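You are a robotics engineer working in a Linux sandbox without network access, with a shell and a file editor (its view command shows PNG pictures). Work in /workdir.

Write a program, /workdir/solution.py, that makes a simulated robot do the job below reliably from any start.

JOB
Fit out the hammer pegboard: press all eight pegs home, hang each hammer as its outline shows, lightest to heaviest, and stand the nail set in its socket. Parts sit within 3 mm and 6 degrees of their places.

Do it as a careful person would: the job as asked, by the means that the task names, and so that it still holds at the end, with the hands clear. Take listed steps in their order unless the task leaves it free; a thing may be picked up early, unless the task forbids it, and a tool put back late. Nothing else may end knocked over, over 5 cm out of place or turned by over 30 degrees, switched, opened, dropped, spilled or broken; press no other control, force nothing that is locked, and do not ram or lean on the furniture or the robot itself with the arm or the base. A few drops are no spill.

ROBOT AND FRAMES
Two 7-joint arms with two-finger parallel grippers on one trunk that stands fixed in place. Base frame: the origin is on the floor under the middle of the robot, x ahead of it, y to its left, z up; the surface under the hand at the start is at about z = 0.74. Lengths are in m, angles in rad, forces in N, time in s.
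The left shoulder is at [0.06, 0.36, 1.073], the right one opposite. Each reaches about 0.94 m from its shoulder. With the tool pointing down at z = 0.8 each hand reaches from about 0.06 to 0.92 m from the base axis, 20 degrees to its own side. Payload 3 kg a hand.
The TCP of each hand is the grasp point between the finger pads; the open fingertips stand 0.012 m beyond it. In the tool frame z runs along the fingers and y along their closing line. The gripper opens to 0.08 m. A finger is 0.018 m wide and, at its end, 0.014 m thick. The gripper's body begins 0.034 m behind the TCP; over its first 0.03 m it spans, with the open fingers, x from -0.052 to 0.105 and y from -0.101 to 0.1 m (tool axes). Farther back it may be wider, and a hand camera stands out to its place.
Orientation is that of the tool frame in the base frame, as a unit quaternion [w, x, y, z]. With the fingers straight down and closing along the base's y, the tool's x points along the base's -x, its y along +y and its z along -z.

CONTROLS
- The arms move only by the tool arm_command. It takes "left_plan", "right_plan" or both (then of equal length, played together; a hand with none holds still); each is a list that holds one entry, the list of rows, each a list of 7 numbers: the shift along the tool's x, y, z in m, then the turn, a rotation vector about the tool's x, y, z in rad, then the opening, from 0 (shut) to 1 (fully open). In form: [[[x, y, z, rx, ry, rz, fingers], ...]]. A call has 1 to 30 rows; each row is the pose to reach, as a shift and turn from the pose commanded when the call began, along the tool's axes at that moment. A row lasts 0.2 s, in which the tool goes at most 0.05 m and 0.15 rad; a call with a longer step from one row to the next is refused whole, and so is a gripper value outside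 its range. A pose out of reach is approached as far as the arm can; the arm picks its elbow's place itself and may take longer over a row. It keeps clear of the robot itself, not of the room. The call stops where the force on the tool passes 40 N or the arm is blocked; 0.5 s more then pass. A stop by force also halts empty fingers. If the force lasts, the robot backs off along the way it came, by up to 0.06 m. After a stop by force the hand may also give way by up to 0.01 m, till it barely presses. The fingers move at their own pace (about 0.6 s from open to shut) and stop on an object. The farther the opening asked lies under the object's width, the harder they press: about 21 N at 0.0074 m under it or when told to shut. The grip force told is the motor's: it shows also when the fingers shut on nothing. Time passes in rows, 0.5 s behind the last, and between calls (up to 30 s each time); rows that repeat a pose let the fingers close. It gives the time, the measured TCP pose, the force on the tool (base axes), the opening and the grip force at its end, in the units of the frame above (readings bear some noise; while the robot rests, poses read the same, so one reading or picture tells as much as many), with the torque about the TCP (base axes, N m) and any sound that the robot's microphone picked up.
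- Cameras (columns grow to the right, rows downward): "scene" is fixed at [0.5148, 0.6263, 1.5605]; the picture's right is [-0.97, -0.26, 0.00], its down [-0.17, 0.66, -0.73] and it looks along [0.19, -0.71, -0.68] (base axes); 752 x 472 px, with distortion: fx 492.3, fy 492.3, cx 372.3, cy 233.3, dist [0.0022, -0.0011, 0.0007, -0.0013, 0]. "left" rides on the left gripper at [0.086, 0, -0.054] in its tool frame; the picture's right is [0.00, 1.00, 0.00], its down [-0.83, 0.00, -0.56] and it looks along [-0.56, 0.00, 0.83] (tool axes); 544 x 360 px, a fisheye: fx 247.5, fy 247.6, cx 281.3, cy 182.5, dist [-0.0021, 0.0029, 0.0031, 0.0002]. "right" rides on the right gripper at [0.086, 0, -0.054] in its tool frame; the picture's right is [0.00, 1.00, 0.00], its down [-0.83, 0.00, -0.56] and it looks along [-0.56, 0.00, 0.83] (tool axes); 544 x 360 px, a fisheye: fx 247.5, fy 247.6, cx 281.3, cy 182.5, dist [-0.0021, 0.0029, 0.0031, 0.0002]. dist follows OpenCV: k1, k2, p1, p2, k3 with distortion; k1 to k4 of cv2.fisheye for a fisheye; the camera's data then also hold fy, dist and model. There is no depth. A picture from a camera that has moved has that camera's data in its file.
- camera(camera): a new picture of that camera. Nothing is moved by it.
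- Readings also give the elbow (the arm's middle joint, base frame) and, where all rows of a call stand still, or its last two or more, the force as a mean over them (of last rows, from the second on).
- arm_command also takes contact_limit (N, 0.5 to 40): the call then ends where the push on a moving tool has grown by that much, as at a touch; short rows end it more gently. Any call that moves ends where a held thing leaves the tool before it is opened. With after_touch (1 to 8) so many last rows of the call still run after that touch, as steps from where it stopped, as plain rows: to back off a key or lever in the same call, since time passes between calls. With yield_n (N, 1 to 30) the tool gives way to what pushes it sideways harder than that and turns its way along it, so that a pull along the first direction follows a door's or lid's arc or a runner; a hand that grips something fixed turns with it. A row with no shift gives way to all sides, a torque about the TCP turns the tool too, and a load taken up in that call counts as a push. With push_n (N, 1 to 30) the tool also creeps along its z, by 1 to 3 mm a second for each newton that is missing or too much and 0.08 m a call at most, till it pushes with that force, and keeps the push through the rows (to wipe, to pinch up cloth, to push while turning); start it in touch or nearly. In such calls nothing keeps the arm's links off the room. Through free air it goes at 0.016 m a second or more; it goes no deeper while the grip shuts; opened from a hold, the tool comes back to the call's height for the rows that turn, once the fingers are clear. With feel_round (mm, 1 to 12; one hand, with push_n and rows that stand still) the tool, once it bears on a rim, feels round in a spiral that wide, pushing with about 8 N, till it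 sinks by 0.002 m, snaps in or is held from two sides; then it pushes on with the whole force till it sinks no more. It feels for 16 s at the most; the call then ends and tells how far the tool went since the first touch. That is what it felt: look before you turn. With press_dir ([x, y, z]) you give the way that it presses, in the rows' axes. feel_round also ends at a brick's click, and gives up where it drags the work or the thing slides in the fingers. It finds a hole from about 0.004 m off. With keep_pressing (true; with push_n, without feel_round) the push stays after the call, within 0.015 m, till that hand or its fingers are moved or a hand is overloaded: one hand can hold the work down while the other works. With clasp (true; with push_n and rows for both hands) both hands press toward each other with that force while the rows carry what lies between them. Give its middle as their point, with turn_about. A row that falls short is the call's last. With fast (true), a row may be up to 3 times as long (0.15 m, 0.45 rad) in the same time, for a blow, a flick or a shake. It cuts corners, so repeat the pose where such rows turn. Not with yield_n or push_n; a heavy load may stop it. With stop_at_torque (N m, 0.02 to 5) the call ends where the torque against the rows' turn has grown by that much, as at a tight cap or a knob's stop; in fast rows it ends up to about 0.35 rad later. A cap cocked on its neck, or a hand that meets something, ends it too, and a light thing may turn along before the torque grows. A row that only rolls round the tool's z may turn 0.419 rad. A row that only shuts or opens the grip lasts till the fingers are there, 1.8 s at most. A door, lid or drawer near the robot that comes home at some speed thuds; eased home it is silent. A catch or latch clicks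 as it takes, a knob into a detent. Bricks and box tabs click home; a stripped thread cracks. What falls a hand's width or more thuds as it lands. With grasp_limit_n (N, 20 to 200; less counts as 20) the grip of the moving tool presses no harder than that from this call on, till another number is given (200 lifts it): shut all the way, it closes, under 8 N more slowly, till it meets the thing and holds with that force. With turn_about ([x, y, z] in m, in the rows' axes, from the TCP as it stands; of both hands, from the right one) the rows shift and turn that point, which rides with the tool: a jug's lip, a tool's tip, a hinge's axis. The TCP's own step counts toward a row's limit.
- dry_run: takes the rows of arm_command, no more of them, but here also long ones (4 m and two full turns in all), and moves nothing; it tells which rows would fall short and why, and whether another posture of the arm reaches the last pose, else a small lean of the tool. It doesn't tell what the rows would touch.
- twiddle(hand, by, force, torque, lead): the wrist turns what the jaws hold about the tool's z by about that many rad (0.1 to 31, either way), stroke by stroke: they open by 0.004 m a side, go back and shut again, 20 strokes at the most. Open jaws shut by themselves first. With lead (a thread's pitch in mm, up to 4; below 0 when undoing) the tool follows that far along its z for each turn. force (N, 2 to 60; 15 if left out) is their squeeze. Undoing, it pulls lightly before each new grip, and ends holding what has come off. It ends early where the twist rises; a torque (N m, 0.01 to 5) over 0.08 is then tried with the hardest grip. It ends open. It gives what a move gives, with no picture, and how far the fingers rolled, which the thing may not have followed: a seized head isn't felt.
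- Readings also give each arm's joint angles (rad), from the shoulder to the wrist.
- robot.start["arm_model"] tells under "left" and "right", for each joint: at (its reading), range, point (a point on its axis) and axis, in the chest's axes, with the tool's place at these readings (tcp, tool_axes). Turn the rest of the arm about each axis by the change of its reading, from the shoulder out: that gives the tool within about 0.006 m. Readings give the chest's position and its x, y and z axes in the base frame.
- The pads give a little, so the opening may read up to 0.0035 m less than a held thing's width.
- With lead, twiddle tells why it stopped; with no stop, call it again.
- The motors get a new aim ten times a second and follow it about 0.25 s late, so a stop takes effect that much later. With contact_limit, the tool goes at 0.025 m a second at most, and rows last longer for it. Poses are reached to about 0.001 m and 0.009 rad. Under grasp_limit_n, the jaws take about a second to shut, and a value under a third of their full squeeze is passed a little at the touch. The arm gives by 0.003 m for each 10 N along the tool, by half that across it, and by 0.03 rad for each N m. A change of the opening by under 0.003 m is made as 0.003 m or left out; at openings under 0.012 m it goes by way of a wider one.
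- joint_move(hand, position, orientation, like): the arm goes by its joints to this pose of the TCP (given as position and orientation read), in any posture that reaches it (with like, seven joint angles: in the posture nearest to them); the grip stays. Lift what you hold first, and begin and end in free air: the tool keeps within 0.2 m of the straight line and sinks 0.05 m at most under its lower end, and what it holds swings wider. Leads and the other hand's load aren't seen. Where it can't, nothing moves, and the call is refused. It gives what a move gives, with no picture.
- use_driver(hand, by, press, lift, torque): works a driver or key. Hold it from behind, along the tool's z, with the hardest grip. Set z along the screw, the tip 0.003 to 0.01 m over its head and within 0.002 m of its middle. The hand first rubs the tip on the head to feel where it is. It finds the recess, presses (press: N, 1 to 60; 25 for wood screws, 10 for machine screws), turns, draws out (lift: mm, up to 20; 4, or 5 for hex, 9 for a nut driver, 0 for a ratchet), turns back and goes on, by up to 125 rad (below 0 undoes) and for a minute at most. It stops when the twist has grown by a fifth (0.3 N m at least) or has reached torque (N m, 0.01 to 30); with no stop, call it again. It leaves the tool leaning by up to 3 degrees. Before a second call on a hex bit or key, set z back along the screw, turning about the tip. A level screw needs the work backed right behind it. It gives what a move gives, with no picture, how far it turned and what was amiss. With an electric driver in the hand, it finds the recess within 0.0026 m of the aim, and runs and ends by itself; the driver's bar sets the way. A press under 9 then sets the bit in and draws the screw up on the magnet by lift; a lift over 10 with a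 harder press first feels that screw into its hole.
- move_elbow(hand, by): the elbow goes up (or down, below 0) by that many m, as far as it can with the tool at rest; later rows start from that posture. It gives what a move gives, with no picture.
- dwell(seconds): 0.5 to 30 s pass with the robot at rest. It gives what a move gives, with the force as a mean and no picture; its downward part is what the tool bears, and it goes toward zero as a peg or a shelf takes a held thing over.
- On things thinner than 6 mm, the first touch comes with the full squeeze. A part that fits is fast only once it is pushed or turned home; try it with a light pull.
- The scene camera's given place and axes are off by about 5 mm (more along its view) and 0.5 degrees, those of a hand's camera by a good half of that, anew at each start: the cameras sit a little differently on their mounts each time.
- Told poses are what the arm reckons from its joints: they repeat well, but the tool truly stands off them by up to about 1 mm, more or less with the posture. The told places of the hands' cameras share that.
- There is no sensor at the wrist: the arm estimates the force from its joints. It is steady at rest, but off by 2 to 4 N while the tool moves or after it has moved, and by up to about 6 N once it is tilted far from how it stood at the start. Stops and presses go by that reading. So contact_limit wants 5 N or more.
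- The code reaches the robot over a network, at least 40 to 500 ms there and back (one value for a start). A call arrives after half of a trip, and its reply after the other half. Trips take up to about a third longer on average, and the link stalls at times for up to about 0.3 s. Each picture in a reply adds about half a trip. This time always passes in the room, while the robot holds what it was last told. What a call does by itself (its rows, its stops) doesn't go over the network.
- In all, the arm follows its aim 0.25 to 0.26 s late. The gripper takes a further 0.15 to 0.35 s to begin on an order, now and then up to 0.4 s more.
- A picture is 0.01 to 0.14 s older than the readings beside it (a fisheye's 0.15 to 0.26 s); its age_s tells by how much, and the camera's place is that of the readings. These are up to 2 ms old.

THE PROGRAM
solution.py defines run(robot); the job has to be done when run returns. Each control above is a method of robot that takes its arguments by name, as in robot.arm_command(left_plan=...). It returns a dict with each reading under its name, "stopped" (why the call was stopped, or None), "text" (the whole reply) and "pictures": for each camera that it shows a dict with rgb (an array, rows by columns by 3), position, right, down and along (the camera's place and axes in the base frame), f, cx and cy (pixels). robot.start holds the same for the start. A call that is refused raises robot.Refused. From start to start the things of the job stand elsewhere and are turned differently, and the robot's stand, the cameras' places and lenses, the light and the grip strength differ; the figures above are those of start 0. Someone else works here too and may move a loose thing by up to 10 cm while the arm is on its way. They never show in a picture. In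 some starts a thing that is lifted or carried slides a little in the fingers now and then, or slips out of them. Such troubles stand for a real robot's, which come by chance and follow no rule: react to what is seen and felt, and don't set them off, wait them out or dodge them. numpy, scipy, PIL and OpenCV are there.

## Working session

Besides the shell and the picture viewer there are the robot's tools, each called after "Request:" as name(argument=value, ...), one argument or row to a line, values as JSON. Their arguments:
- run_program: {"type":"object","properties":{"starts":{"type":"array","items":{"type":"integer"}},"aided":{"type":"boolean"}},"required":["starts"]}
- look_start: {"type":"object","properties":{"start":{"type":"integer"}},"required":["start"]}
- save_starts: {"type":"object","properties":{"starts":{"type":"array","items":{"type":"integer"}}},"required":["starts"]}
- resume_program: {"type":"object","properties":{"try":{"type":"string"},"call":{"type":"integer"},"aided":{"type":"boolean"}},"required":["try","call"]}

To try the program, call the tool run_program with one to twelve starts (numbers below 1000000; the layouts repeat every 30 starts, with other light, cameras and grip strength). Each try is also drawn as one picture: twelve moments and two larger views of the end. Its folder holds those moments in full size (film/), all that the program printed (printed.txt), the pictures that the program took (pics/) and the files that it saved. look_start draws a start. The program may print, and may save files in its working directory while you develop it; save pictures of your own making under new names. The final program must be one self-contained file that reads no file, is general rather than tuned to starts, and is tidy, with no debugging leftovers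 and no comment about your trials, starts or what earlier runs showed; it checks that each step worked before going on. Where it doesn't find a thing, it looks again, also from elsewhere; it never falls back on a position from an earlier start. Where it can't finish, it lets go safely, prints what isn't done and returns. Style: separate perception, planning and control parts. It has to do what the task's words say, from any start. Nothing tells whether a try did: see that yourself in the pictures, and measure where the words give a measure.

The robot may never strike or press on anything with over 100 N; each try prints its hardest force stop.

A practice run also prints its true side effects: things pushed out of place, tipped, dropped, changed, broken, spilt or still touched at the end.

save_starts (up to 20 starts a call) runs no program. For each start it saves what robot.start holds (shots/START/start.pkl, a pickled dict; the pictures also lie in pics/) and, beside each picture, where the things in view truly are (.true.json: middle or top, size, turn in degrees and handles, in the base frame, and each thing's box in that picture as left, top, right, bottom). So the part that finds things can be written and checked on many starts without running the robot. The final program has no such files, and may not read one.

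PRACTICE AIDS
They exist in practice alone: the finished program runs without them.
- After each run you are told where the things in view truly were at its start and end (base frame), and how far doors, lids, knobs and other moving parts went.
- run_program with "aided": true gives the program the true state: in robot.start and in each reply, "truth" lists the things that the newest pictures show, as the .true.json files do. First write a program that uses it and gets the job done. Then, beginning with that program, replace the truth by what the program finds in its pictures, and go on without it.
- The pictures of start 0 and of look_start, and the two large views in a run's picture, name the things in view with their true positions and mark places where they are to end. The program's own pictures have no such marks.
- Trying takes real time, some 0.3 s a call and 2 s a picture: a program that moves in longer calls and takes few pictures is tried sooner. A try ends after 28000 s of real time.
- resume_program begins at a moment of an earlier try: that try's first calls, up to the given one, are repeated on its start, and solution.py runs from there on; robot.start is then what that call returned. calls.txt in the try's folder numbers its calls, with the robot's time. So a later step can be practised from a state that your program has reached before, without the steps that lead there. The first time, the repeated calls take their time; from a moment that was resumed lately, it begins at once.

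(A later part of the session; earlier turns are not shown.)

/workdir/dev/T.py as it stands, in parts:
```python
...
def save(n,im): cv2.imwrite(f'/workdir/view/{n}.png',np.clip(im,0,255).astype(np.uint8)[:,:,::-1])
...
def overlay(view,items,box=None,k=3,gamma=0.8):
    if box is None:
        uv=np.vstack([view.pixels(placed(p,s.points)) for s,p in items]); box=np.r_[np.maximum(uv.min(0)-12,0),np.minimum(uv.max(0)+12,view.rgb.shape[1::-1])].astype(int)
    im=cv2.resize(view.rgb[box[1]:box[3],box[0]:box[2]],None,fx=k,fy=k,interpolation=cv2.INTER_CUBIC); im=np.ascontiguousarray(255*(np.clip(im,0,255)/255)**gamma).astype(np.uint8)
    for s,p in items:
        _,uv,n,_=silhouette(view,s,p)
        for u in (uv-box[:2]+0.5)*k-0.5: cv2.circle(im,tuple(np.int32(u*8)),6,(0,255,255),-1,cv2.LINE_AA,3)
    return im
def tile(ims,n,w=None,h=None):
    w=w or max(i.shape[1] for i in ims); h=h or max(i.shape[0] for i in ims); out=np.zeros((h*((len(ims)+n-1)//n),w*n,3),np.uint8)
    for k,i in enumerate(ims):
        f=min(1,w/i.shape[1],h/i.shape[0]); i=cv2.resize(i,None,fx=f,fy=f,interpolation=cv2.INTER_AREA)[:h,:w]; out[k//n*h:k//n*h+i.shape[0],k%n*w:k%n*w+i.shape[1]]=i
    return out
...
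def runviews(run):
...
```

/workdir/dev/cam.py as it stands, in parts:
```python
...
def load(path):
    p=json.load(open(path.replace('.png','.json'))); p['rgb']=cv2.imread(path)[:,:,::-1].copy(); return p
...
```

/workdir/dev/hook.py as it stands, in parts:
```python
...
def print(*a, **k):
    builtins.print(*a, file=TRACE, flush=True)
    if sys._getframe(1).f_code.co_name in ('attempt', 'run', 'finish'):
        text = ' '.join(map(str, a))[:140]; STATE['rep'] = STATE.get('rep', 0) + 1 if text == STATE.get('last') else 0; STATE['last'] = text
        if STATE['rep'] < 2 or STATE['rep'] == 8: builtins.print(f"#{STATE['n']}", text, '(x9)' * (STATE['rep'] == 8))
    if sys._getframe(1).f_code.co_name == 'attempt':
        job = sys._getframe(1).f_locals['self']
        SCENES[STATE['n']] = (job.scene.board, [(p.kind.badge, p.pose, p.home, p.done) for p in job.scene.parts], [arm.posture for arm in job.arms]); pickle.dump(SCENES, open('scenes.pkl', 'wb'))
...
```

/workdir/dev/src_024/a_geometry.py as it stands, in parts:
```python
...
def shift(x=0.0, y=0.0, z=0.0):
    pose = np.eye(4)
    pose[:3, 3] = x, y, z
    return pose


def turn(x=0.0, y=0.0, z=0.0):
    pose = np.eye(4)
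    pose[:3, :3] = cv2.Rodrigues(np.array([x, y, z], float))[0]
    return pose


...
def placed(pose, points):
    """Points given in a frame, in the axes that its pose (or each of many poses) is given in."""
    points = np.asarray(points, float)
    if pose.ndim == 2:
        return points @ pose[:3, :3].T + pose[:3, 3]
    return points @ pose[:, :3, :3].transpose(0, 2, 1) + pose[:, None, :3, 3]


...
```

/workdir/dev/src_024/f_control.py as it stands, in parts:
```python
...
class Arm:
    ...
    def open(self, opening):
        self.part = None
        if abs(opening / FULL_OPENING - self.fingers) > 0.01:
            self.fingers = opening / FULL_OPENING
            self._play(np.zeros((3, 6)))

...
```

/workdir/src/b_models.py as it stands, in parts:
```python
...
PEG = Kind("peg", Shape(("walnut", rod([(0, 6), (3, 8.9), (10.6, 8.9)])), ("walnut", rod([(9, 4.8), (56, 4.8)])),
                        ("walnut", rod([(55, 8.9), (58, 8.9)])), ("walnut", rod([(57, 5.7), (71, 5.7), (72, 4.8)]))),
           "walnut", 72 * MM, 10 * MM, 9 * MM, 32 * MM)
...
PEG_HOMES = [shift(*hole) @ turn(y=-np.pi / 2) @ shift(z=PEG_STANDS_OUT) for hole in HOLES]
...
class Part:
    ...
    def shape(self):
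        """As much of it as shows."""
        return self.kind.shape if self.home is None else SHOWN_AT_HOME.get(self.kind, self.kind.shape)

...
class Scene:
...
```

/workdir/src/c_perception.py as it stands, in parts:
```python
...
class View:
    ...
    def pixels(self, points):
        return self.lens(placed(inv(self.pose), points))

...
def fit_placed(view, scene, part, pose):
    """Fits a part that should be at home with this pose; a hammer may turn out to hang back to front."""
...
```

```bash
cd /workdir && cat src/f_control.py src/a_geometry.py src/b_models.py
```

```text
# ======================================================================================
# Control
# ======================================================================================

class Arm:
    """One arm with its hand and its camera."""

    MOST_ROWS = 30

    def __init__(self, robot, side):
        self.robot, self.side = robot, side
        self.kinematics = Kinematics(robot.start["arm_model"][side], robot.start["chest position"])
        self._note(robot.start)
        self.fingers = min(self.opening / FULL_OPENING, 1.0)
        self.aim, self.free_force = self.pose, self.force
        self.trail = []    # the poses through which the hand came to where it is
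        self.part = self.first_grasp = self.grasp = None    # what it holds, how it took that, and how it has it now
        self.snaps = 0
        picture = robot.start["pictures"][side]
        self.mount = calibrate_mount(picture, inv(self.pose) @ told_camera_pose(picture))

    def _note(self, reply):
        self.pose = shift(*reply[f"{self.side}_position"])
        self.pose[:3, :3] = Rotation.from_quat(np.roll(reply[f"{self.side}_orientation"], -1)).as_matrix()
        self.posture = np.array(reply[f"{self.side}_joint angles"])
        self.opening = reply[f"{self.side}_opening"]
        self.force = np.array(reply[f"{self.side}_wrist_force"])

    def _listen(self, reply):
        self.snaps += sum(text.startswith("heard") and "snap" in text for text in reply["text"].splitlines())

    def _call(self, control, **arguments):
        """Calls a control of the robot and keeps its readings; tells why it was stopped, if it was."""
        try:
            reply = control(**arguments)
        except self.robot.Refused as refusal:
            raise Setback(f"the {self.side} arm refused a move: {refusal}")
        self._note(reply)
        self._listen(reply)
        if self.part and not self.holds(self.part.kind, self.grasp):
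            self.part, self.aim = None, self.pose
            raise Slip("it slipped out of the fingers")
        return reply["stopped"]

    def _play(self, steps, **options):
        rows = [[float(value) for value in (*six, self.fingers)] for six in steps]
        return self._call(self.robot.arm_command, **{f"{self.side}_plan": [rows]}, **options)

    def _shares(self, whole, pace):
        count = min(int(max(norm(whole[:3]) / pace, norm(whole[3:]) / 0.07)) + 1, self.MOST_ROWS)
        return np.linspace(0, 1, count + 1)[1:, None]

    def _reach(self, goal, pace):
        for _ in range(3):
            whole = step_between(self.aim, goal)
            stopped = self._play(self._shares(whole, pace) * whole)
            arrived = not stopped and distance(self.pose, goal) < 2.5 * MM
            self.aim = goal if arrived else self.pose
            if arrived:
                return
            if stopped:
                break
        raise Setback(f"the {self.side} hand fell short of its aim ({stopped or 'out of reach'})")

    def glide(self, goal, pace=0.02):
        """Goes straight to a pose through free air."""
        self.trail.append(self.aim)
        self._reach(goal, pace)
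        self.free_force = self.force

    def feel(self, goal, pace=0.003, touch=9.0):
        """Goes straight toward a pose, ever slower, till it touches something; tells how far it stayed short."""
        self.trail.append(self.aim)
        whole = step_between(self.aim, goal)
        shares = 1 - (1 - self._shares(whole, pace / 1.6)) ** 1.6
        if self._play(shares * whole, contact_limit=touch):
            whole *= step_between(self.aim, self.pose)[:3] @ whole[:3] / (whole[:3] @ whole[:3])
        self.aim = self.aim @ step(whole)
        return distance(self.pose, goal)

    def press(self, direction, force, rows=5, aside=np.zeros(3), **options):
        """Bears on something along a direction, with a shift across it; both are given in the base frame."""
        way = [float(value) for value in direction @ self.pose[:3, :3]]
        across = (aside - direction * (aside @ direction)) @ self.pose[:3, :3]
        shares = np.minimum(np.arange(1, rows + 1) / 4, 1)[:, None]
        self._play(shares * np.r_[across, 0, 0, 0], push_n=force, press_dir=way, **options)
        self.aim = self.pose

    def snap_in(self, direction):
        """Presses till a snap is heard, and tells whether it was. It steers so as to leave no load across the push."""
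        snaps = self.snaps
        for force, rows in ((28, 15), (30, 30)):
            if self.snaps == snaps:
                load = self.force - self.free_force
                aside = self.kinematics.give(self.posture, direction * force + load)
                self.press(direction, force, rows, aside)
        return self.snaps > snaps

    def leave(self, *way):
        """Gets out of a tight place: through these poses, else the way it came."""
        self.trail = list(way[::-1]) or self.trail
        while self.trail:
            goal = self.trail.pop()
            try:
                self._reach(goal, 0.008)
            except Slip:
                self.trail.append(goal)
                raise

    def swing(self, posture):
        """Goes by the joints to a posture."""
        goal = self.kinematics.pose(posture)
        orientation = np.roll(Rotation.from_matrix(goal[:3, :3]).as_quat(), 1)
        self.trail = []
        stopped = self._call(self.robot.joint_move, hand=self.side, position=goal[:3, 3].tolist(),
                             orientation=orientation.tolist(), like=posture.tolist())
        self.aim = self.pose if stopped else goal
        if stopped:
            raise Setback(f"the {self.side} arm was stopped on its way ({stopped})")

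    def open(self, opening):
        self.part = None
        if abs(opening / FULL_OPENING - self.fingers) > 0.01:
            self.fingers = opening / FULL_OPENING
            self._play(np.zeros((3, 6)))

    def shut(self):
        self.fingers = 0.0
        self._play(np.zeros((5, 6)))

    def holds(self, kind, grasp):
        return 0.5 < self.opening / kind.span(grasp) < 1.4

    def look(self):
        self._call(self.robot.dwell, seconds=0.5)
        reply = self.robot.camera(camera=self.side)
        self._listen(reply)
        return hand_view(reply["pictures"][self.side], self.pose, self.mount, self.opening)

    def points(self):
        """The hand and its load, in the tool's frame."""
        load = [placed(inv(self.grasp), self.part.kind.skin)] if self.part else []
        return np.vstack([hand_points(self.opening)] + load)
"""Fits out the hammer pegboard: presses the pegs home, hangs the hammers and stands the nail set.

The file has six parts: geometry, models, perception, planning, control and the job.
A pose is a 4 x 4 matrix. Tables of shapes are in mm, all else is in m, rad and N.
"""
from dataclasses import dataclass, replace
from heapq import merge
from itertools import cycle, product, repeat

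import cv2
import numpy as np
from scipy.spatial.transform import Rotation

MM = 0.001


class Setback(Exception):
    """A step did not work; the job may look again and retry."""


class Slip(Setback):
    """A part has left the fingers."""


# ======================================================================================
# Geometry
# ======================================================================================

def shift(x=0.0, y=0.0, z=0.0):
    pose = np.eye(4)
    pose[:3, 3] = x, y, z
    return pose


def turn(x=0.0, y=0.0, z=0.0):
    pose = np.eye(4)
    pose[:3, :3] = cv2.Rodrigues(np.array([x, y, z], float))[0]
    return pose


def step(six):
    """The pose made of a shift and a rotation vector."""
    return shift(*six[:3]) @ turn(*six[3:])


def step_between(start, end):
    """The shift and rotation vector that lead from one pose to another, in the axes of the first."""
    change = inv(start) @ end
    return np.r_[change[:3, 3], Rotation.from_matrix(change[:3, :3]).as_rotvec()]


def line(start, end, count):
    """Evenly spaced poses after start, up to end."""
    whole = step_between(start, end)
    return [start @ step(whole * (k + 1) / count) for k in range(count)]


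def placed(pose, points):
    """Points given in a frame, in the axes that its pose (or each of many poses) is given in."""
    points = np.asarray(points, float)
    if pose.ndim == 2:
        return points @ pose[:3, :3].T + pose[:3, 3]
    return points @ pose[:, :3, :3].transpose(0, 2, 1) + pose[:, None, :3, 3]


def norm(vectors):
    return np.linalg.norm(vectors, axis=-1)


def distance(pose, other):
    return norm(pose[:3, 3] - other[:3, 3])


def is_upright(pose):
    return pose[2, 2] > 0.9


inv = np.linalg.inv


# ======================================================================================
# Models
#
# The board's frame stands on the table under the board's face, in line with the middle
# of the peg rack: x into the board, y to the left, z up. A part's frame is at its top
# (head, knob or cap) with z pointing out of that top; a hanging hammer has the board's axes.
# ======================================================================================

class Shape:
    """A union of convex pieces, each spanning two neighbouring rings of a painted section."""

    def __init__(self, *sections):
        self.sections = sections
        self.pieces = [np.vstack(rings[k:k + 2]) for _, rings in sections for k in range(len(rings) - 1)]
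        self.paints = [paint for paint, rings in sections for _ in range(len(rings) - 1)]
        self.points = np.vstack(self.pieces)


def oval(squareness):
    """A unit ring: a circle at squareness 2, more and more a square above that."""
    angle = np.linspace(0, 2 * np.pi, 16, endpoint=False)
    circle = np.c_[np.cos(angle), np.sin(angle)]
    return np.sign(circle) * np.abs(circle) ** (2 / squareness)


def rod(stations, flatten=1.0, squareness=2):
    """Rings along -z from (distance from the top, radius)."""
    ring = oval(squareness)
    return np.array([np.c_[ring * [flatten * radius, radius], np.full(len(ring), -depth)]
                     for depth, radius in stations]) * MM


def bar(stations, squareness):
    """Rings along y from (y, top, bottom, half thickness)."""
    across, up = oval(squareness).T
    return np.array([np.c_[across * half, np.full(len(up), y), (up * (bottom - top) - top - bottom) / 2]
                     for y, top, bottom, half in stations]) * MM


def block(*stations):
    """Oblong rings along z from (z, x from, x to, y from, y to)."""
    return np.array([[(x0, y0, z), (x1, y0, z), (x1, y1, z), (x0, y1, z)] for z, x0, x1, y0, y1 in stations]) * MM


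def skin(rings, spacing):
    """Points over the sides of a section, about a spacing apart."""
    patches = []
    for near, far in zip(rings, rings[1:]):
        for ring in np.linspace(near, far, 2 + int(norm(far - near).max() / spacing)):
            patches += [np.linspace(a, b, 1 + int(norm(b - a) / spacing), endpoint=False)
                        for a, b in zip(ring, np.roll(ring, 1, axis=0))]
    points = np.vstack(patches)
    return points[np.unique(np.round(points / (spacing / 2)), axis=0, return_index=True)[1]]


@dataclass(eq=False)
class Kind:
    """What is known of a part before it is seen."""
    name: str
    shape: Shape
    badge: str            # the paint that gives it away
    length: float
    width: float          # where it is gripped
    rest_height: float    # of its axis, lying on a top
    balance: float        # distance of the centre of mass from the top
    home: np.ndarray = None    # in the board's frame

    def __post_init__(self):
        self.skin = np.vstack([skin(rings, 6 * MM) for _, rings in self.shape.sections])

    def span(self, grasp):
        """How far apart the pads are when they hold it, from the sides or end to end."""
        return self.length if abs(grasp[2, 1]) > 0.9 else self.width


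def hammer_kind(name, colour, y, balance, head, handle):
    shape = Shape(*[("steel", rings) for rings in head], ("ash", handle[:4]), (colour, handle[3:]))
    half, _, _ = shape.points.max(0)
    return Kind(name, shape, colour, -handle[-1, 0, 2], 2 * handle[2, :, 1].max(), half, balance * MM,
                shift(-COLLAR - half - 2 * MM, y * MM, 290 * MM))


COLLAR = 3 * MM
HAMMERS = [
    hammer_kind("4 oz tack hammer", "yellow", 199.3, 59, [
        bar([(42.6, 6.2, 11.8, 2.8), (41.2, 4.4, 13.3, 4), (24.3, 2, 16.8, 6.1), (10.3, 0.5, 18.4, 9),
             (-2.1, 0, 18.2, 9.1), (-13.6, 0.1, 17.6, 8.6), (-34.3, 1.8, 15.5, 6.6), (-35, 3.3, 14.3, 5.7)], 4.1)],
        rod([(15, 8.7), (45, 7.8), (73, 7.1), (112.2, 8.9), (175, 9.2), (222, 10.2), (225, 8.8)], 0.8, 2.6)),
    hammer_kind("8 oz curved claw hammer", "green", 86.3, 72, [
        bar([(48.2, 4.9, 21.1, 8.9), (46.6, 0.9, 24, 11.6), (36, 0.7, 23.8, 11.6), (31.1, 3.4, 20.1, 8.5),
             (25.1, 4.1, 18.5, 7.6), (10, 3.5, 20.6, 9.4)], 2),
        rod([(0, 9.5), (1.8, 12.6), (35.9, 13.7), (36.5, 12.1)], 0.73, 3.8),
        bar([(-3.4, -0.2, 20, 9.5), (-9.3, 0.5, 20.3, 9.2), (-18, 3.5, 20.4, 9.8), (-25.4, 8, 23.8, 10.5),
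             (-33.2, 15.5, 30.7, 10.6), (-41, 28.4, 40.1, 10.7), (-47.3, 45.6, 49.1, 10.8)], 5.8)],
        rod([(35, 11.3), (57, 10.3), (79, 9.4), (125, 11.6), (200, 12.2), (245.7, 13.9), (250, 12.5)], 0.74, 2.9)),
    hammer_kind("12 oz straight claw hammer", "black", -53.7, 63, [
        bar([(60.3, 4.6, 24, 10.1), (58.8, 1.1, 27.4, 13.2), (36.7, 0.7, 27.4, 13.2), (31.4, 4, 25, 10.3),
             (24.6, 6.1, 23.7, 9), (11.1, 2.2, 26.6, 11.9)], 2.1),
        rod([(0.2, 10.9), (0.6, 12.7), (37.7, 15.3), (38.2, 13.3)], 0.7, 4.5),
        bar([(-3.5, 0, 17.8, 10.8), (-13.7, 0.6, 18.3, 10.2), (-26.5, 4.1, 17.6, 11.1), (-38.7, 8.6, 19.4, 11),
             (-51.7, 15.9, 22.9, 11.1), (-63.2, 24.7, 26.1, 11)], 5.9)],
        rod([(36, 11.9), (60, 10.5), (85, 9.7), (128.6, 12), (208, 12.7), (253.8, 14.3), (258, 12.9)], 0.77, 2.8)),
    hammer_kind("16 oz cross peen hammer", "white", -177.6, 53, [
        bar([(33, 6.7, 28.8, 11.6), (30.9, 3.3, 32.7, 14), (22.9, 1.3, 34, 14.9), (3.2, 0, 34, 16.1),
             (-15.2, 0.3, 34.3, 16), (-25.6, 5.9, 33.8, 14.7), (-34, 12.9, 31.8, 13.7), (-37, 16.6, 28.6, 11.7)], 3.4)],
        rod([(30, 11.5), (52, 10.4), (74, 9.3), (120.8, 11.7), (192, 12.4), (236.1, 13.9), (240, 11.9)], 0.78, 2.6)),
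]
PEG = Kind("peg", Shape(("walnut", rod([(0, 6), (3, 8.9), (10.6, 8.9)])), ("walnut", rod([(9, 4.8), (56, 4.8)])),
                        ("walnut", rod([(55, 8.9), (58, 8.9)])), ("walnut", rod([(57, 5.7), (71, 5.7), (72, 4.8)]))),
           "walnut", 72 * MM, 10 * MM, 9 * MM, 32 * MM)
SEATED_PEG = Shape(*PEG.shape.sections[:3])
PEG_STANDS_OUT = 58 * MM
NAIL_SET = Kind("nail set", Shape(("red", rod([(0, 5.4), (20.5, 5.4)], squareness=12)),
                                  ("steel", rod([(20, 3.85), (81.5, 3.85), (104, 1.1)]))),
                "red", 104 * MM, 11 * MM, 5 * MM, 40 * MM, shift(-30 * MM, -243.4 * MM, 189 * MM))

SHOWN_AT_HOME = {PEG: SEATED_PEG, NAIL_SET: Shape(NAIL_SET.shape.sections[0], ("steel", rod([(20, 3.85), (53, 3.85)])))}

# Each paint as the logarithm of its colour over the table's: brightness, red-green, yellow-blue.
TINTS = {"yellow": (0.04, 0.04, 0.86), "green": (-0.27, -0.57, -0.26), "black": (-0.62, -0.12, -0.3),
         "white": (0.58, -0.12, -0.26), "ash": (0.09, 0.08, 0.19), "steel": (-0.5, -0.05, -0.19),
         "red": (-0.31, 0.67, 0.25), "walnut": (-0.55, 0.16, 0.08)}

HOLES = np.array([(0, 220.9, 267.9), (0, 178.8, 268), (0, 110.6, 266.2), (0, 63.6, 261.8), (0, -28.6, 260.9),
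                  (0, -77.7, 267.3), (0, -154.1, 251.6), (0, -200.2, 251.5)]) * MM
PEG_HOMES = [shift(*hole) @ turn(y=-np.pi / 2) @ shift(z=PEG_STANDS_OUT) for hole in HOLES]
RACK_PLACES = [shift((-248 + 42 * row) * MM, side * MM, 78 * MM) for side in (24, -24) for row in range(4)]
SPINS = np.array([turn(z=angle) for angle in np.radians(np.arange(0, 360, 45))])
LEANS_IN_RACK = [np.eye(4), *shift(z=-60 * MM) @ SPINS @ turn(x=0.25) @ shift(z=63 * MM)]
SOCKET = block((77.6, -44.8, 0, -261, -227.5), (135, -44.8, 0, -261, -227.5))
SOCKET_TOP = SOCKET[..., 2].max()

# What shows on the board's face: the painted outlines, the holes and the socket.
BOARD = Shape(*[("outline", placed(kind.home, rings) * [0, 1, 1])
                for kind in HAMMERS for _, rings in kind.shape.sections],
              *[("hole", hole + rod([(0, 5.9)] * 2)[..., ::-1]) for hole in HOLES], ("socket", SOCKET))

TABLE_HEIGHT = 0.74
FURNITURE = {
    "table": block((-60, -355, 22, -1100, 395), (0, -355, 22, -1100, 395)),
    "socket": SOCKET,
    "rack": block((0, -266, -104, -40, 40), (20, -266, -104, -40, 40)),
    "rack's tie": block((0, -104, 0, -40, 40), (12, -104, 0, -40, 40)),
    "rack's foot": block((0, -266, -104, -55, 55), (4, -266, -104, -55, 55)),
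    "wall": block((-700, 20, 200, -1500, 1500), (1200, 20, 200, -1500, 1500)),
    "board": block((0, 0, 22, -277, 265), (345, 0, 22, -277, 265)),
    "cradle": block((0, -214, -157, -381, -358), (18, -214, -157, -381, -358)),
    "other work": block((0, -310, 0, -1100, -470), (35, -310, 0, -1100, -470)),
    "other tools": block((0, -330, 0, -1100, -640), (150, -330, 0, -1100, -640)),
    "poster": block((0, -80, 22, -1100, -495), (330, -80, 22, -1100, -495)),
}
# The heights at which things lie on the furniture.
TOPS = {"table": 0.0, "rack": 20 * MM, "rack's tie": 12 * MM, "rack's foot": 4 * MM, "cradle": 11 * MM}
ROBOT_STAND = block((0, -400, 200, -550, 550), (750, -400, 200, -550, 550))
ARM_BASE = block((-340, -90, 90, -90, 90), (90, -90, 90, -90, 90))

# The dark finger pads of the open hand as its camera sees them, in the tool's frame.
PAD_RIM = np.array([(8, 49.9, 10.7), (8, 38.6, 10.5), (-1, 38, 9.4), (-6, 39.1, 8.1), (-10, 40.6, -4.2),
                    (-10, 49.3, -4.1), (8, 49.6, -4.6)]) * MM
PADS = Shape(*[("pad", [PAD_RIM * [1, side, 1]] * 2) for side in (1, -1)])

CAMERA_PLACE, CAMERA_ALONG = np.array([(0.086, 0, -0.054), (-0.56, 0, 0.83)])
FULL_OPENING = 0.08
PALM_DEPTH = 34 * MM
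FINGER = block((12, -9, 9, 0, 13), (-5, -9, 9, 0, 15), (-22, -10.5, 10.5, 0, 26), (-34, -10.5, 10.5, 0, 26))
HAND_BODY = [block((-34, 0, 0, -80, 80), (-34, -21, 21, -101, 101), (-60, -26, 26, -103, 103),
                   (-100, -32, 32, -95, 95), (-135, -42, 42, -90, 90)),
             block((-47, -52, -22, -32, 32), (-85, -52, -22, -32, 32)),
             block((-47, 88, 100, -18, 18), (-68, 72, 114, -18, 18), (-90, 30, 100, -18, 18))]
PALM_EDGE = Shape(*[("hand", block((-34, -21, 21, y, y + 26), (-50, -24, 24, y, y + 26)))
                    for y in range(-104, 104, 26)])


def fingers(points, opening):
    """Points of one finger, for both fingers at an opening."""
    return [(points + [0, opening / 2, 0]) * [1, side, 1] for side in (1, -1)]


FINGER_SKIN = skin(FINGER, 6 * MM)
BODY_SKIN = np.vstack([skin(rings, 11 * MM) for rings in HAND_BODY])


def hand_points(opening):
    return np.vstack([BODY_SKIN] + fingers(FINGER_SKIN, opening))


@dataclass(eq=False)
class Part:
    kind: Kind
    pose: np.ndarray = None    # in the base frame; None while it is held or lost
    home: np.ndarray = None    # in the board's frame, once it has been put there
    done: bool = False         # seen to sit there as it should
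    placings: int = 0          # how often it has been put there

    @property
    def shape(self):
        """As much of it as shows."""
        return self.kind.shape if self.home is None else SHOWN_AT_HOME.get(self.kind, self.kind.shape)

    def touches(self, other):
        """Whether there is no room for a finger between the two."""
        spots, others = (placed(part.pose, part.kind.skin[::4]) for part in (self, other))
        return norm(spots[:, None] - others).min() < 0.02

    def lose(self):
        self.pose, self.home, self.done = None, None, False


LYING = turn(y=np.pi / 2)


def top_under(points):
    """The heights of what things lie on at these points of the board's frame."""
    heights = np.zeros(np.shape(points)[:-1])
    for name, height in TOPS.items():
        corners = FURNITURE[name][0, :, :2]
        over = (points[..., :2] > corners.min(0)) & (points[..., :2] < corners.max(0))
        heights = np.maximum(heights, height * over.all(-1))
    return heights


def laid_down(board, kind, pose):
    """The pose of a part that lies at rest with the place and heading of this one; a hammer's handle slopes."""
    bearing = shift(z=-0.015 if kind in HAMMERS else -kind.balance)
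    local = inv(board) @ pose @ bearing
    level = shift(*local[:2, 3], top_under(local[:3, 3]) + kind.rest_height) @ turn(z=np.arctan2(*local[1::-1, 2]))
    handle = placed(inv(bearing), kind.skin[kind.skin[:, 2] < -0.05])
    spots = placed(level @ LYING, handle)
    slope = ((spots[:, 2] - top_under(spots)) / -handle[:, 2]).min() if kind in HAMMERS else 0
    return board @ level @ LYING @ turn(y=-max(slope, -0.15)) @ inv(bearing)


@dataclass
class Scene:
    board: np.ndarray
    parts: list

    def standing(self, without=()):
        return [part for part in self.parts if part.pose is not None and part not in without]

    def free_rack_places(self):
        places = [self.board @ place for place in RACK_PLACES]
        return [place for place in places if all(distance(place, part.pose) > 0.021 for part in self.standing())]
```

```bash
cd /workdir && export OMP_NUM_THREADS=1 && cat > dev/y1.py <<'EOF'
exec(open('/workdir/dev/T.py').read())
S,L,V=runviews('027_start51251')
print([k for k in V][:16])
v=V[38]
board=shift(0.871,-0.1137,0.7396)@turn(z=np.radians(0.04))
p=Part(PEG); p.home=PEG_HOMES[0]; p.pose=board@p.home
sc=Scene(board,[p])
f=fit_placed(v,sc,p,p.pose); print(f)
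ims=[np.ascontiguousarray(np.clip(255*(v.rgb/255)**0.8,0,255).astype(np.uint8))]
uv=v.pixels(placed(p.pose,p.shape.points)); box=np.r_[uv.min(0)-40,uv.max(0)+40].astype(int)
ims.append(overlay(v,[],box,5)); ims.append(overlay(v,[(p.shape,f.pose)],box,5))
save('a',tile(ims,3))
EOF
python3 dev/y1.py
```

```text
[2, 4, 8, 15, 19, 30, 38, 47, 54, 57, 109, 119, 128, 132, 142, 150]
Fit(pose=array([[-0.0015,  0.0127, -0.9999,  0.8131],
       [ 0.    ,  0.9999,  0.0127,  0.1064],
       [ 1.    ,  0.    , -0.0015,  1.0076],
       [ 0.    ,  0.    ,  0.    ,  1.    ]]), support=np.float32(0.34395298), visible=1.0, weakest=np.float64(0.27449110541924343))
```

View /workdir/view/a.png

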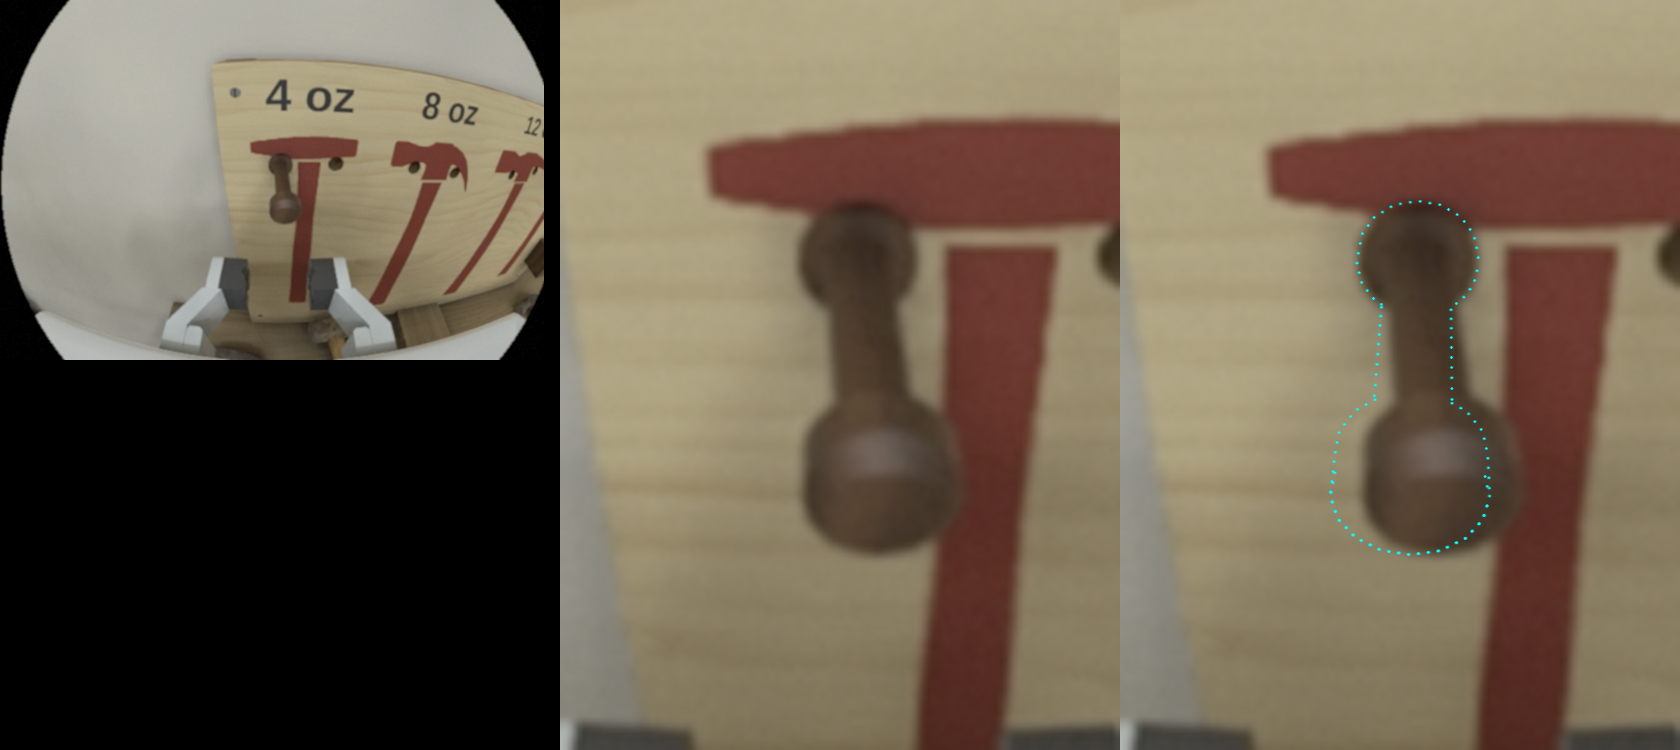

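```bash
cd /workdir && export OMP_NUM_THREADS=1 && cat > dev/y2.py <<'EOF'
exec(open('/workdir/dev/T.py').read())
S,L=pickle.load(open(glob.glob(f'/workdir/runs/027_start51251/log.pkl')[0],'rb'))
for i in range(26,37):
    n,kw,r=L[i]
    print(i+1,n,np.array(r.get('right_position',0))*1000,np.round(r.get('right_joint angles',0),3),r.get('right_elbow'),r.get('stopped'), r.get('t'))
    if i+1 in (35,36): print(np.round(kw['right_plan'][0],4)); print(r['text'])
print([j['range'] for j in S['arm_model']['right']['joints']] if 'joints' in S['arm_model']['right'] else S['arm_model']['right'])
EOF
python3 dev/y2.py; grep -n "peg" runs/027_start51251/*.txt | tail -30 | cut -c1-250; ls runs/027_start51251
```

```text
27 joint_move [ 757.4  106.5 1007. ] [ 0.396  0.827  0.414  1.454 -2.365  1.056 -0.831] [0.3089, -0.2202, 1.232] None 70.9
28 arm_command [ 814.7  106.3 1007.2] [ 0.401  0.99   0.389  1.161 -2.37   0.93  -0.916] [0.33, -0.2122, 1.183] None 72.3
29 dwell [ 814.9  106.1 1007. ] [ 0.401  0.99   0.389  1.161 -2.368  0.93  -0.916] [0.33, -0.2122, 1.183] None 73.6
30 camera 0 0 None None None
31 arm_command [ 822.   106.2 1009.5] [ 0.405  1.011  0.382  1.119 -2.384  0.916 -0.918] [0.331, -0.21, 1.176] None 75.2
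32 arm_command [ 835.   106.3 1008.5] [ 0.41   1.066  0.379  1.023 -2.377  0.88  -0.949] [0.335, -0.207, 1.1588] stopped in row 11 (right hand): the force on the tool changed by as much as was asked; the commanded pose now lies on the row's line, as far along as the tool got 78.3
33 arm_command [ 840.9  106.3 1008.7] [ 0.414  1.091  0.375  0.976 -2.368  0.852 -0.965] [0.3369, -0.2051, 1.151] None 82.0
34 arm_command [ 840.7  106.2 1008.8] [ 0.415  1.086  0.372  0.983 -2.367  0.853 -0.962] [0.3372, -0.2052, 1.1518] None 84.7
35 arm_command [ 774.1  101.4 1010.1] [ 0.428  0.843  0.347  1.395 -2.361  1.007 -0.813] [0.31, -0.215, 1.225] None 87.6
[[ 0.     -0.     -0.0076  0.      0.      0.      0.325 ]
 [ 0.     -0.     -0.0153  0.      0.      0.      0.325 ]
 [ 0.     -0.     -0.0229  0.      0.      0.      0.325 ]
 [ 0.0001 -0.     -0.0306  0.      0.      0.      0.325 ]
 [ 0.0001 -0.0001 -0.0382  0.      0.      0.      0.325 ]
 [ 0.0001 -0.0001 -0.0459  0.      0.      0.      0.325 ]
 [ 0.0001 -0.0001 -0.0535  0.      0.      0.      0.325 ]
 [ 0.0001 -0.0001 -0.0612  0.      0.      0.      0.325 ]
 [ 0.0001 -0.0001 -0.0688  0.      0.      0.      0.325 ]
 [ 0.0002 -0.0001 -0.0765  0.      0.      0.      0.325 ]]
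t: 87.6
left_position: [0.35, 0.5003, 1.2002]
left_orientation: [0.0, -0.001, 1.0, -0.001]
left_wrist_force: [-2.3, -0.1, 0.1]
left_torque: [0.09, -0.07, 0.01]
left_opening: 0.0801
left_gripper_force: 0.1
left_joint angles: [0.026, -0.806, -0.328, 2.407, -0.234, 1.517, -0.19]
left_elbow: [-0.1129, 0.3909, 1.3479]
right_position: [0.7741, 0.1014, 1.0101]
right_orientation: [0.0, 0.704, -0.001, 0.71]
right_wrist_force: [-2.8, 0.0, -0.5]
right_torque: [0.05, -0.09, 0.12]
right_opening: 0.0262
right_gripper_force: 0.1
right_joint angles: [0.428, 0.843, 0.347, 1.395, -2.361, 1.007, -0.813]
right_elbow: [0.31, -0.215, 1.225]
right joints allow a turn about the tool's z of: [3.142, -2.967]
chest position: [0.0001, -0.0, 1.073]
chest axes: [[1.0, 0.0, 0.0], [0.0, 1.0, 0.0], [0.0, 0.0, 1.0]]
36 arm_command [ 764.5  106.5 1009.3] [ 0.438  0.831  0.351  1.421 -2.354  1.026 -0.81 ] [0.307, -0.213, 1.2291] None 88.8
[[-0.0008 -0.0024 -0.0048  0.0014 -0.0014  0.      0.325 ]
 [-0.0016 -0.0049 -0.0097  0.0028 -0.0028  0.      0.325 ]]
t: 88.8
left_position: [0.3501, 0.5003, 1.2002]
left_orientation: [0.0, -0.001, 1.0, -0.001]
left_wrist_force: [-2.1, -0.2, 0.0]
left_torque: [0.1, -0.06, 0.01]
left_opening: 0.0801
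left_gripper_force: 0.0
left_joint angles: [0.026, -0.806, -0.328, 2.407, -0.234, 1.517, -0.19]
left_elbow: [-0.1129, 0.3909, 1.3479]
right_position: [0.7645, 0.1065, 1.0093]
right_orientation: [0.0, 0.704, -0.001, 0.71]
right_wrist_force: [-2.6, 0.5, 0.3]
right_torque: [-0.01, 0.06, 0.06]
right_opening: 0.0262
right_gripper_force: 0.2
right_joint angles: [0.438, 0.831, 0.351, 1.421, -2.354, 1.026, -0.81]
right_elbow: [0.307, -0.213, 1.2291]
right joints allow a turn about the tool's z of: [3.142, -2.967]
chest position: [0.0002, -0.0, 1.073]
chest axes: [[1.0, 0.0, -0.0001], [0.0, 1.0, 0.0], [0.0001, 0.0, 1.0]]
37 dwell [ 764.6  106.2 1009. ] [ 0.438  0.831  0.351  1.421 -2.354  1.026 -0.81 ] [0.307, -0.213, 1.2291] None 90.1
{'at': [0.00873, -0.39951, 0.07627, 2.17363, 0.03054, 1.36555, 0.07278], 'range': [[-2.86234, 2.86234], [-1.72788, 1.72788], [-2.86234, 2.86234], [0.10472, 3.03687], [-2.86234, 2.86234], [-0.57596, 3.12414], [-3.64774, 2.07694]], 'point': [[0.06, -0.36, 0.0], [0.06, -0.36, 0.0], [-0.0629, -0.3611, 0.2911], [0.0128, -0.3541, 0.3231], [0.4044, -0.3231, 0.3259], [0.4044, -0.3231, 0.3259], [0.4922, -0.3166, 0.219]], 'axis': [[0.0, 0.0, 1.0], [-0.0088, 1.0, 0.0], [-0.3889, -0.0034, 0.9213], [-0.0789, 0.9964, -0.0296], [0.9766, 0.0713, -0.203], [-0.0728, 0.9974, 0.0002], [0.0007, 0.0003, -1.0]], 'slides': [False, False, False, False, False, False, False], 'tcp': [0.4923, -0.3166, 0.119], 'tool_axes': [[-1.0, 0.0, -0.0007], [0.0, 1.0, 0.0003], [0.0007, 0.0003, -1.0]]}
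runs/027_start51251/printed.txt:9:#98 peg 1 from the left: the right hand fell short of its aim (stopped in row 3 (right hand): the force on the tool passed its limit at 49 N (th 
runs/027_start51251/printed.txt:10:#104 peg 1 from the left: the right hand fell short of its aim (stopped in row 3 (right hand): the force on the tool passed its limit at 51 N (th 
runs/027_start51251/printed.txt:11:#442 peg 1 from the left: no grasp takes it home 
runs/027_start51251/printed.txt:12:#483 peg 1 from the left: no grasp takes it home 
runs/027_start51251/printed.txt:13:#544 peg 1 from the left: it is nowhere to be seen 
runs/027_start51251/printed.txt:14:#597 peg 1 from the left: it is not where it was 
runs/027_start51251/printed.txt:15:#657 peg 1 from the left: it is nowhere to be seen 
runs/027_start51251/printed.txt:16:#719 peg 1 from the left: it is nowhere to be seen 
runs/027_start51251/printed.txt:17:#981 Not done: peg 1 from the left, 4 oz tack hammer. 
runs/027_start51251/trace.txt:50:peg 1 from the left: it isn't at its place
runs/027_start51251/trace.txt:83:peg 1 from the left: the right hand fell short of its aim (stopped in row 3 (right hand): the force on the tool passed its limit at 40 N (the readings are from after the stop); the commanded pose is now the measured o
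runs/027_start51251/trace.txt:87:peg 1 from the left: the right hand fell short of its aim (stopped in row 3 (right hand): the force on the tool passed its limit at 61 N (the readings are from after the stop); the commanded pose is now the measured o
runs/027_start51251/trace.txt:92:peg 1 from the left: the right hand fell short of its aim (stopped in row 3 (right hand): the force on the tool passed its limit at 46 N (the readings are from after the stop); the commanded pose is now the measured o
runs/027_start51251/trace.txt:100:peg 1 from the left: the right hand fell short of its aim (stopped in row 3 (right hand): the force on the tool passed its limit at 40 N (the readings are from after the stop); the commanded pose is now the measured 
runs/027_start51251/trace.txt:105:peg 1 from the left: the right hand fell short of its aim (stopped in row 3 (right hand): the force on the tool passed its limit at 48 N (the readings are from after the stop); the commanded pose is now the measured 
runs/027_start51251/trace.txt:111:peg 1 from the left: the right hand fell short of its aim (stopped in row 3 (right hand): the force on the tool passed its limit at 55 N (the readings are from after the stop); the commanded pose is now the measured 
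runs/027_start51251/trace.txt:115:peg 1 from the left: the right hand fell short of its aim (stopped in row 3 (right hand): the force on the tool passed its limit at 45 N (the readings are from after the stop); the commanded pose is now the measured 
runs/027_start51251/trace.txt:122:peg 1 from the left: the right hand fell short of its aim (stopped in row 3 (right hand): the force on the tool passed its limit at 49 N (the readings are from after the stop); the commanded pose is now the measured 
runs/027_start51251/trace.txt:129:peg 1 from the left: the right hand fell short of its aim (stopped in row 3 (right hand): the force on the tool passed its limit at 51 N (the readings are from after the stop); the commanded pose is now the measured 
runs/027_start51251/trace.txt:523:peg 1 from the left: no grasp takes it home
runs/027_start51251/trace.txt:577:peg 1 from the left: no grasp takes it home
runs/027_start51251/trace.txt:649:peg 1 from the left: it is nowhere to be seen
runs/027_start51251/trace.txt:712:peg 1 from the left: it is not where it was
runs/027_start51251/trace.txt:783:peg 1 from the left: it is nowhere to be seen
runs/027_start51251/trace.txt:856:peg 1 from the left: it is nowhere to be seen
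runs/027_start51251/trace.txt:929:peg 1 from the left: it is nowhere to be seen
runs/027_start51251/trace.txt:1004:peg 1 from the left: it is nowhere to be seen
runs/027_start51251/trace.txt:1076:peg 1 from the left: it is nowhere to be seen
runs/027_start51251/trace.txt:1150:peg 1 from the left: it is nowhere to be seen
runs/027_start51251/trace.txt:1171:Not done: peg 1 from the left, 4 oz tack hammer.
calls.txt
film
film.png
log.pkl
pics
printed.txt
scenes.pkl
solution.py
trace.txt
```

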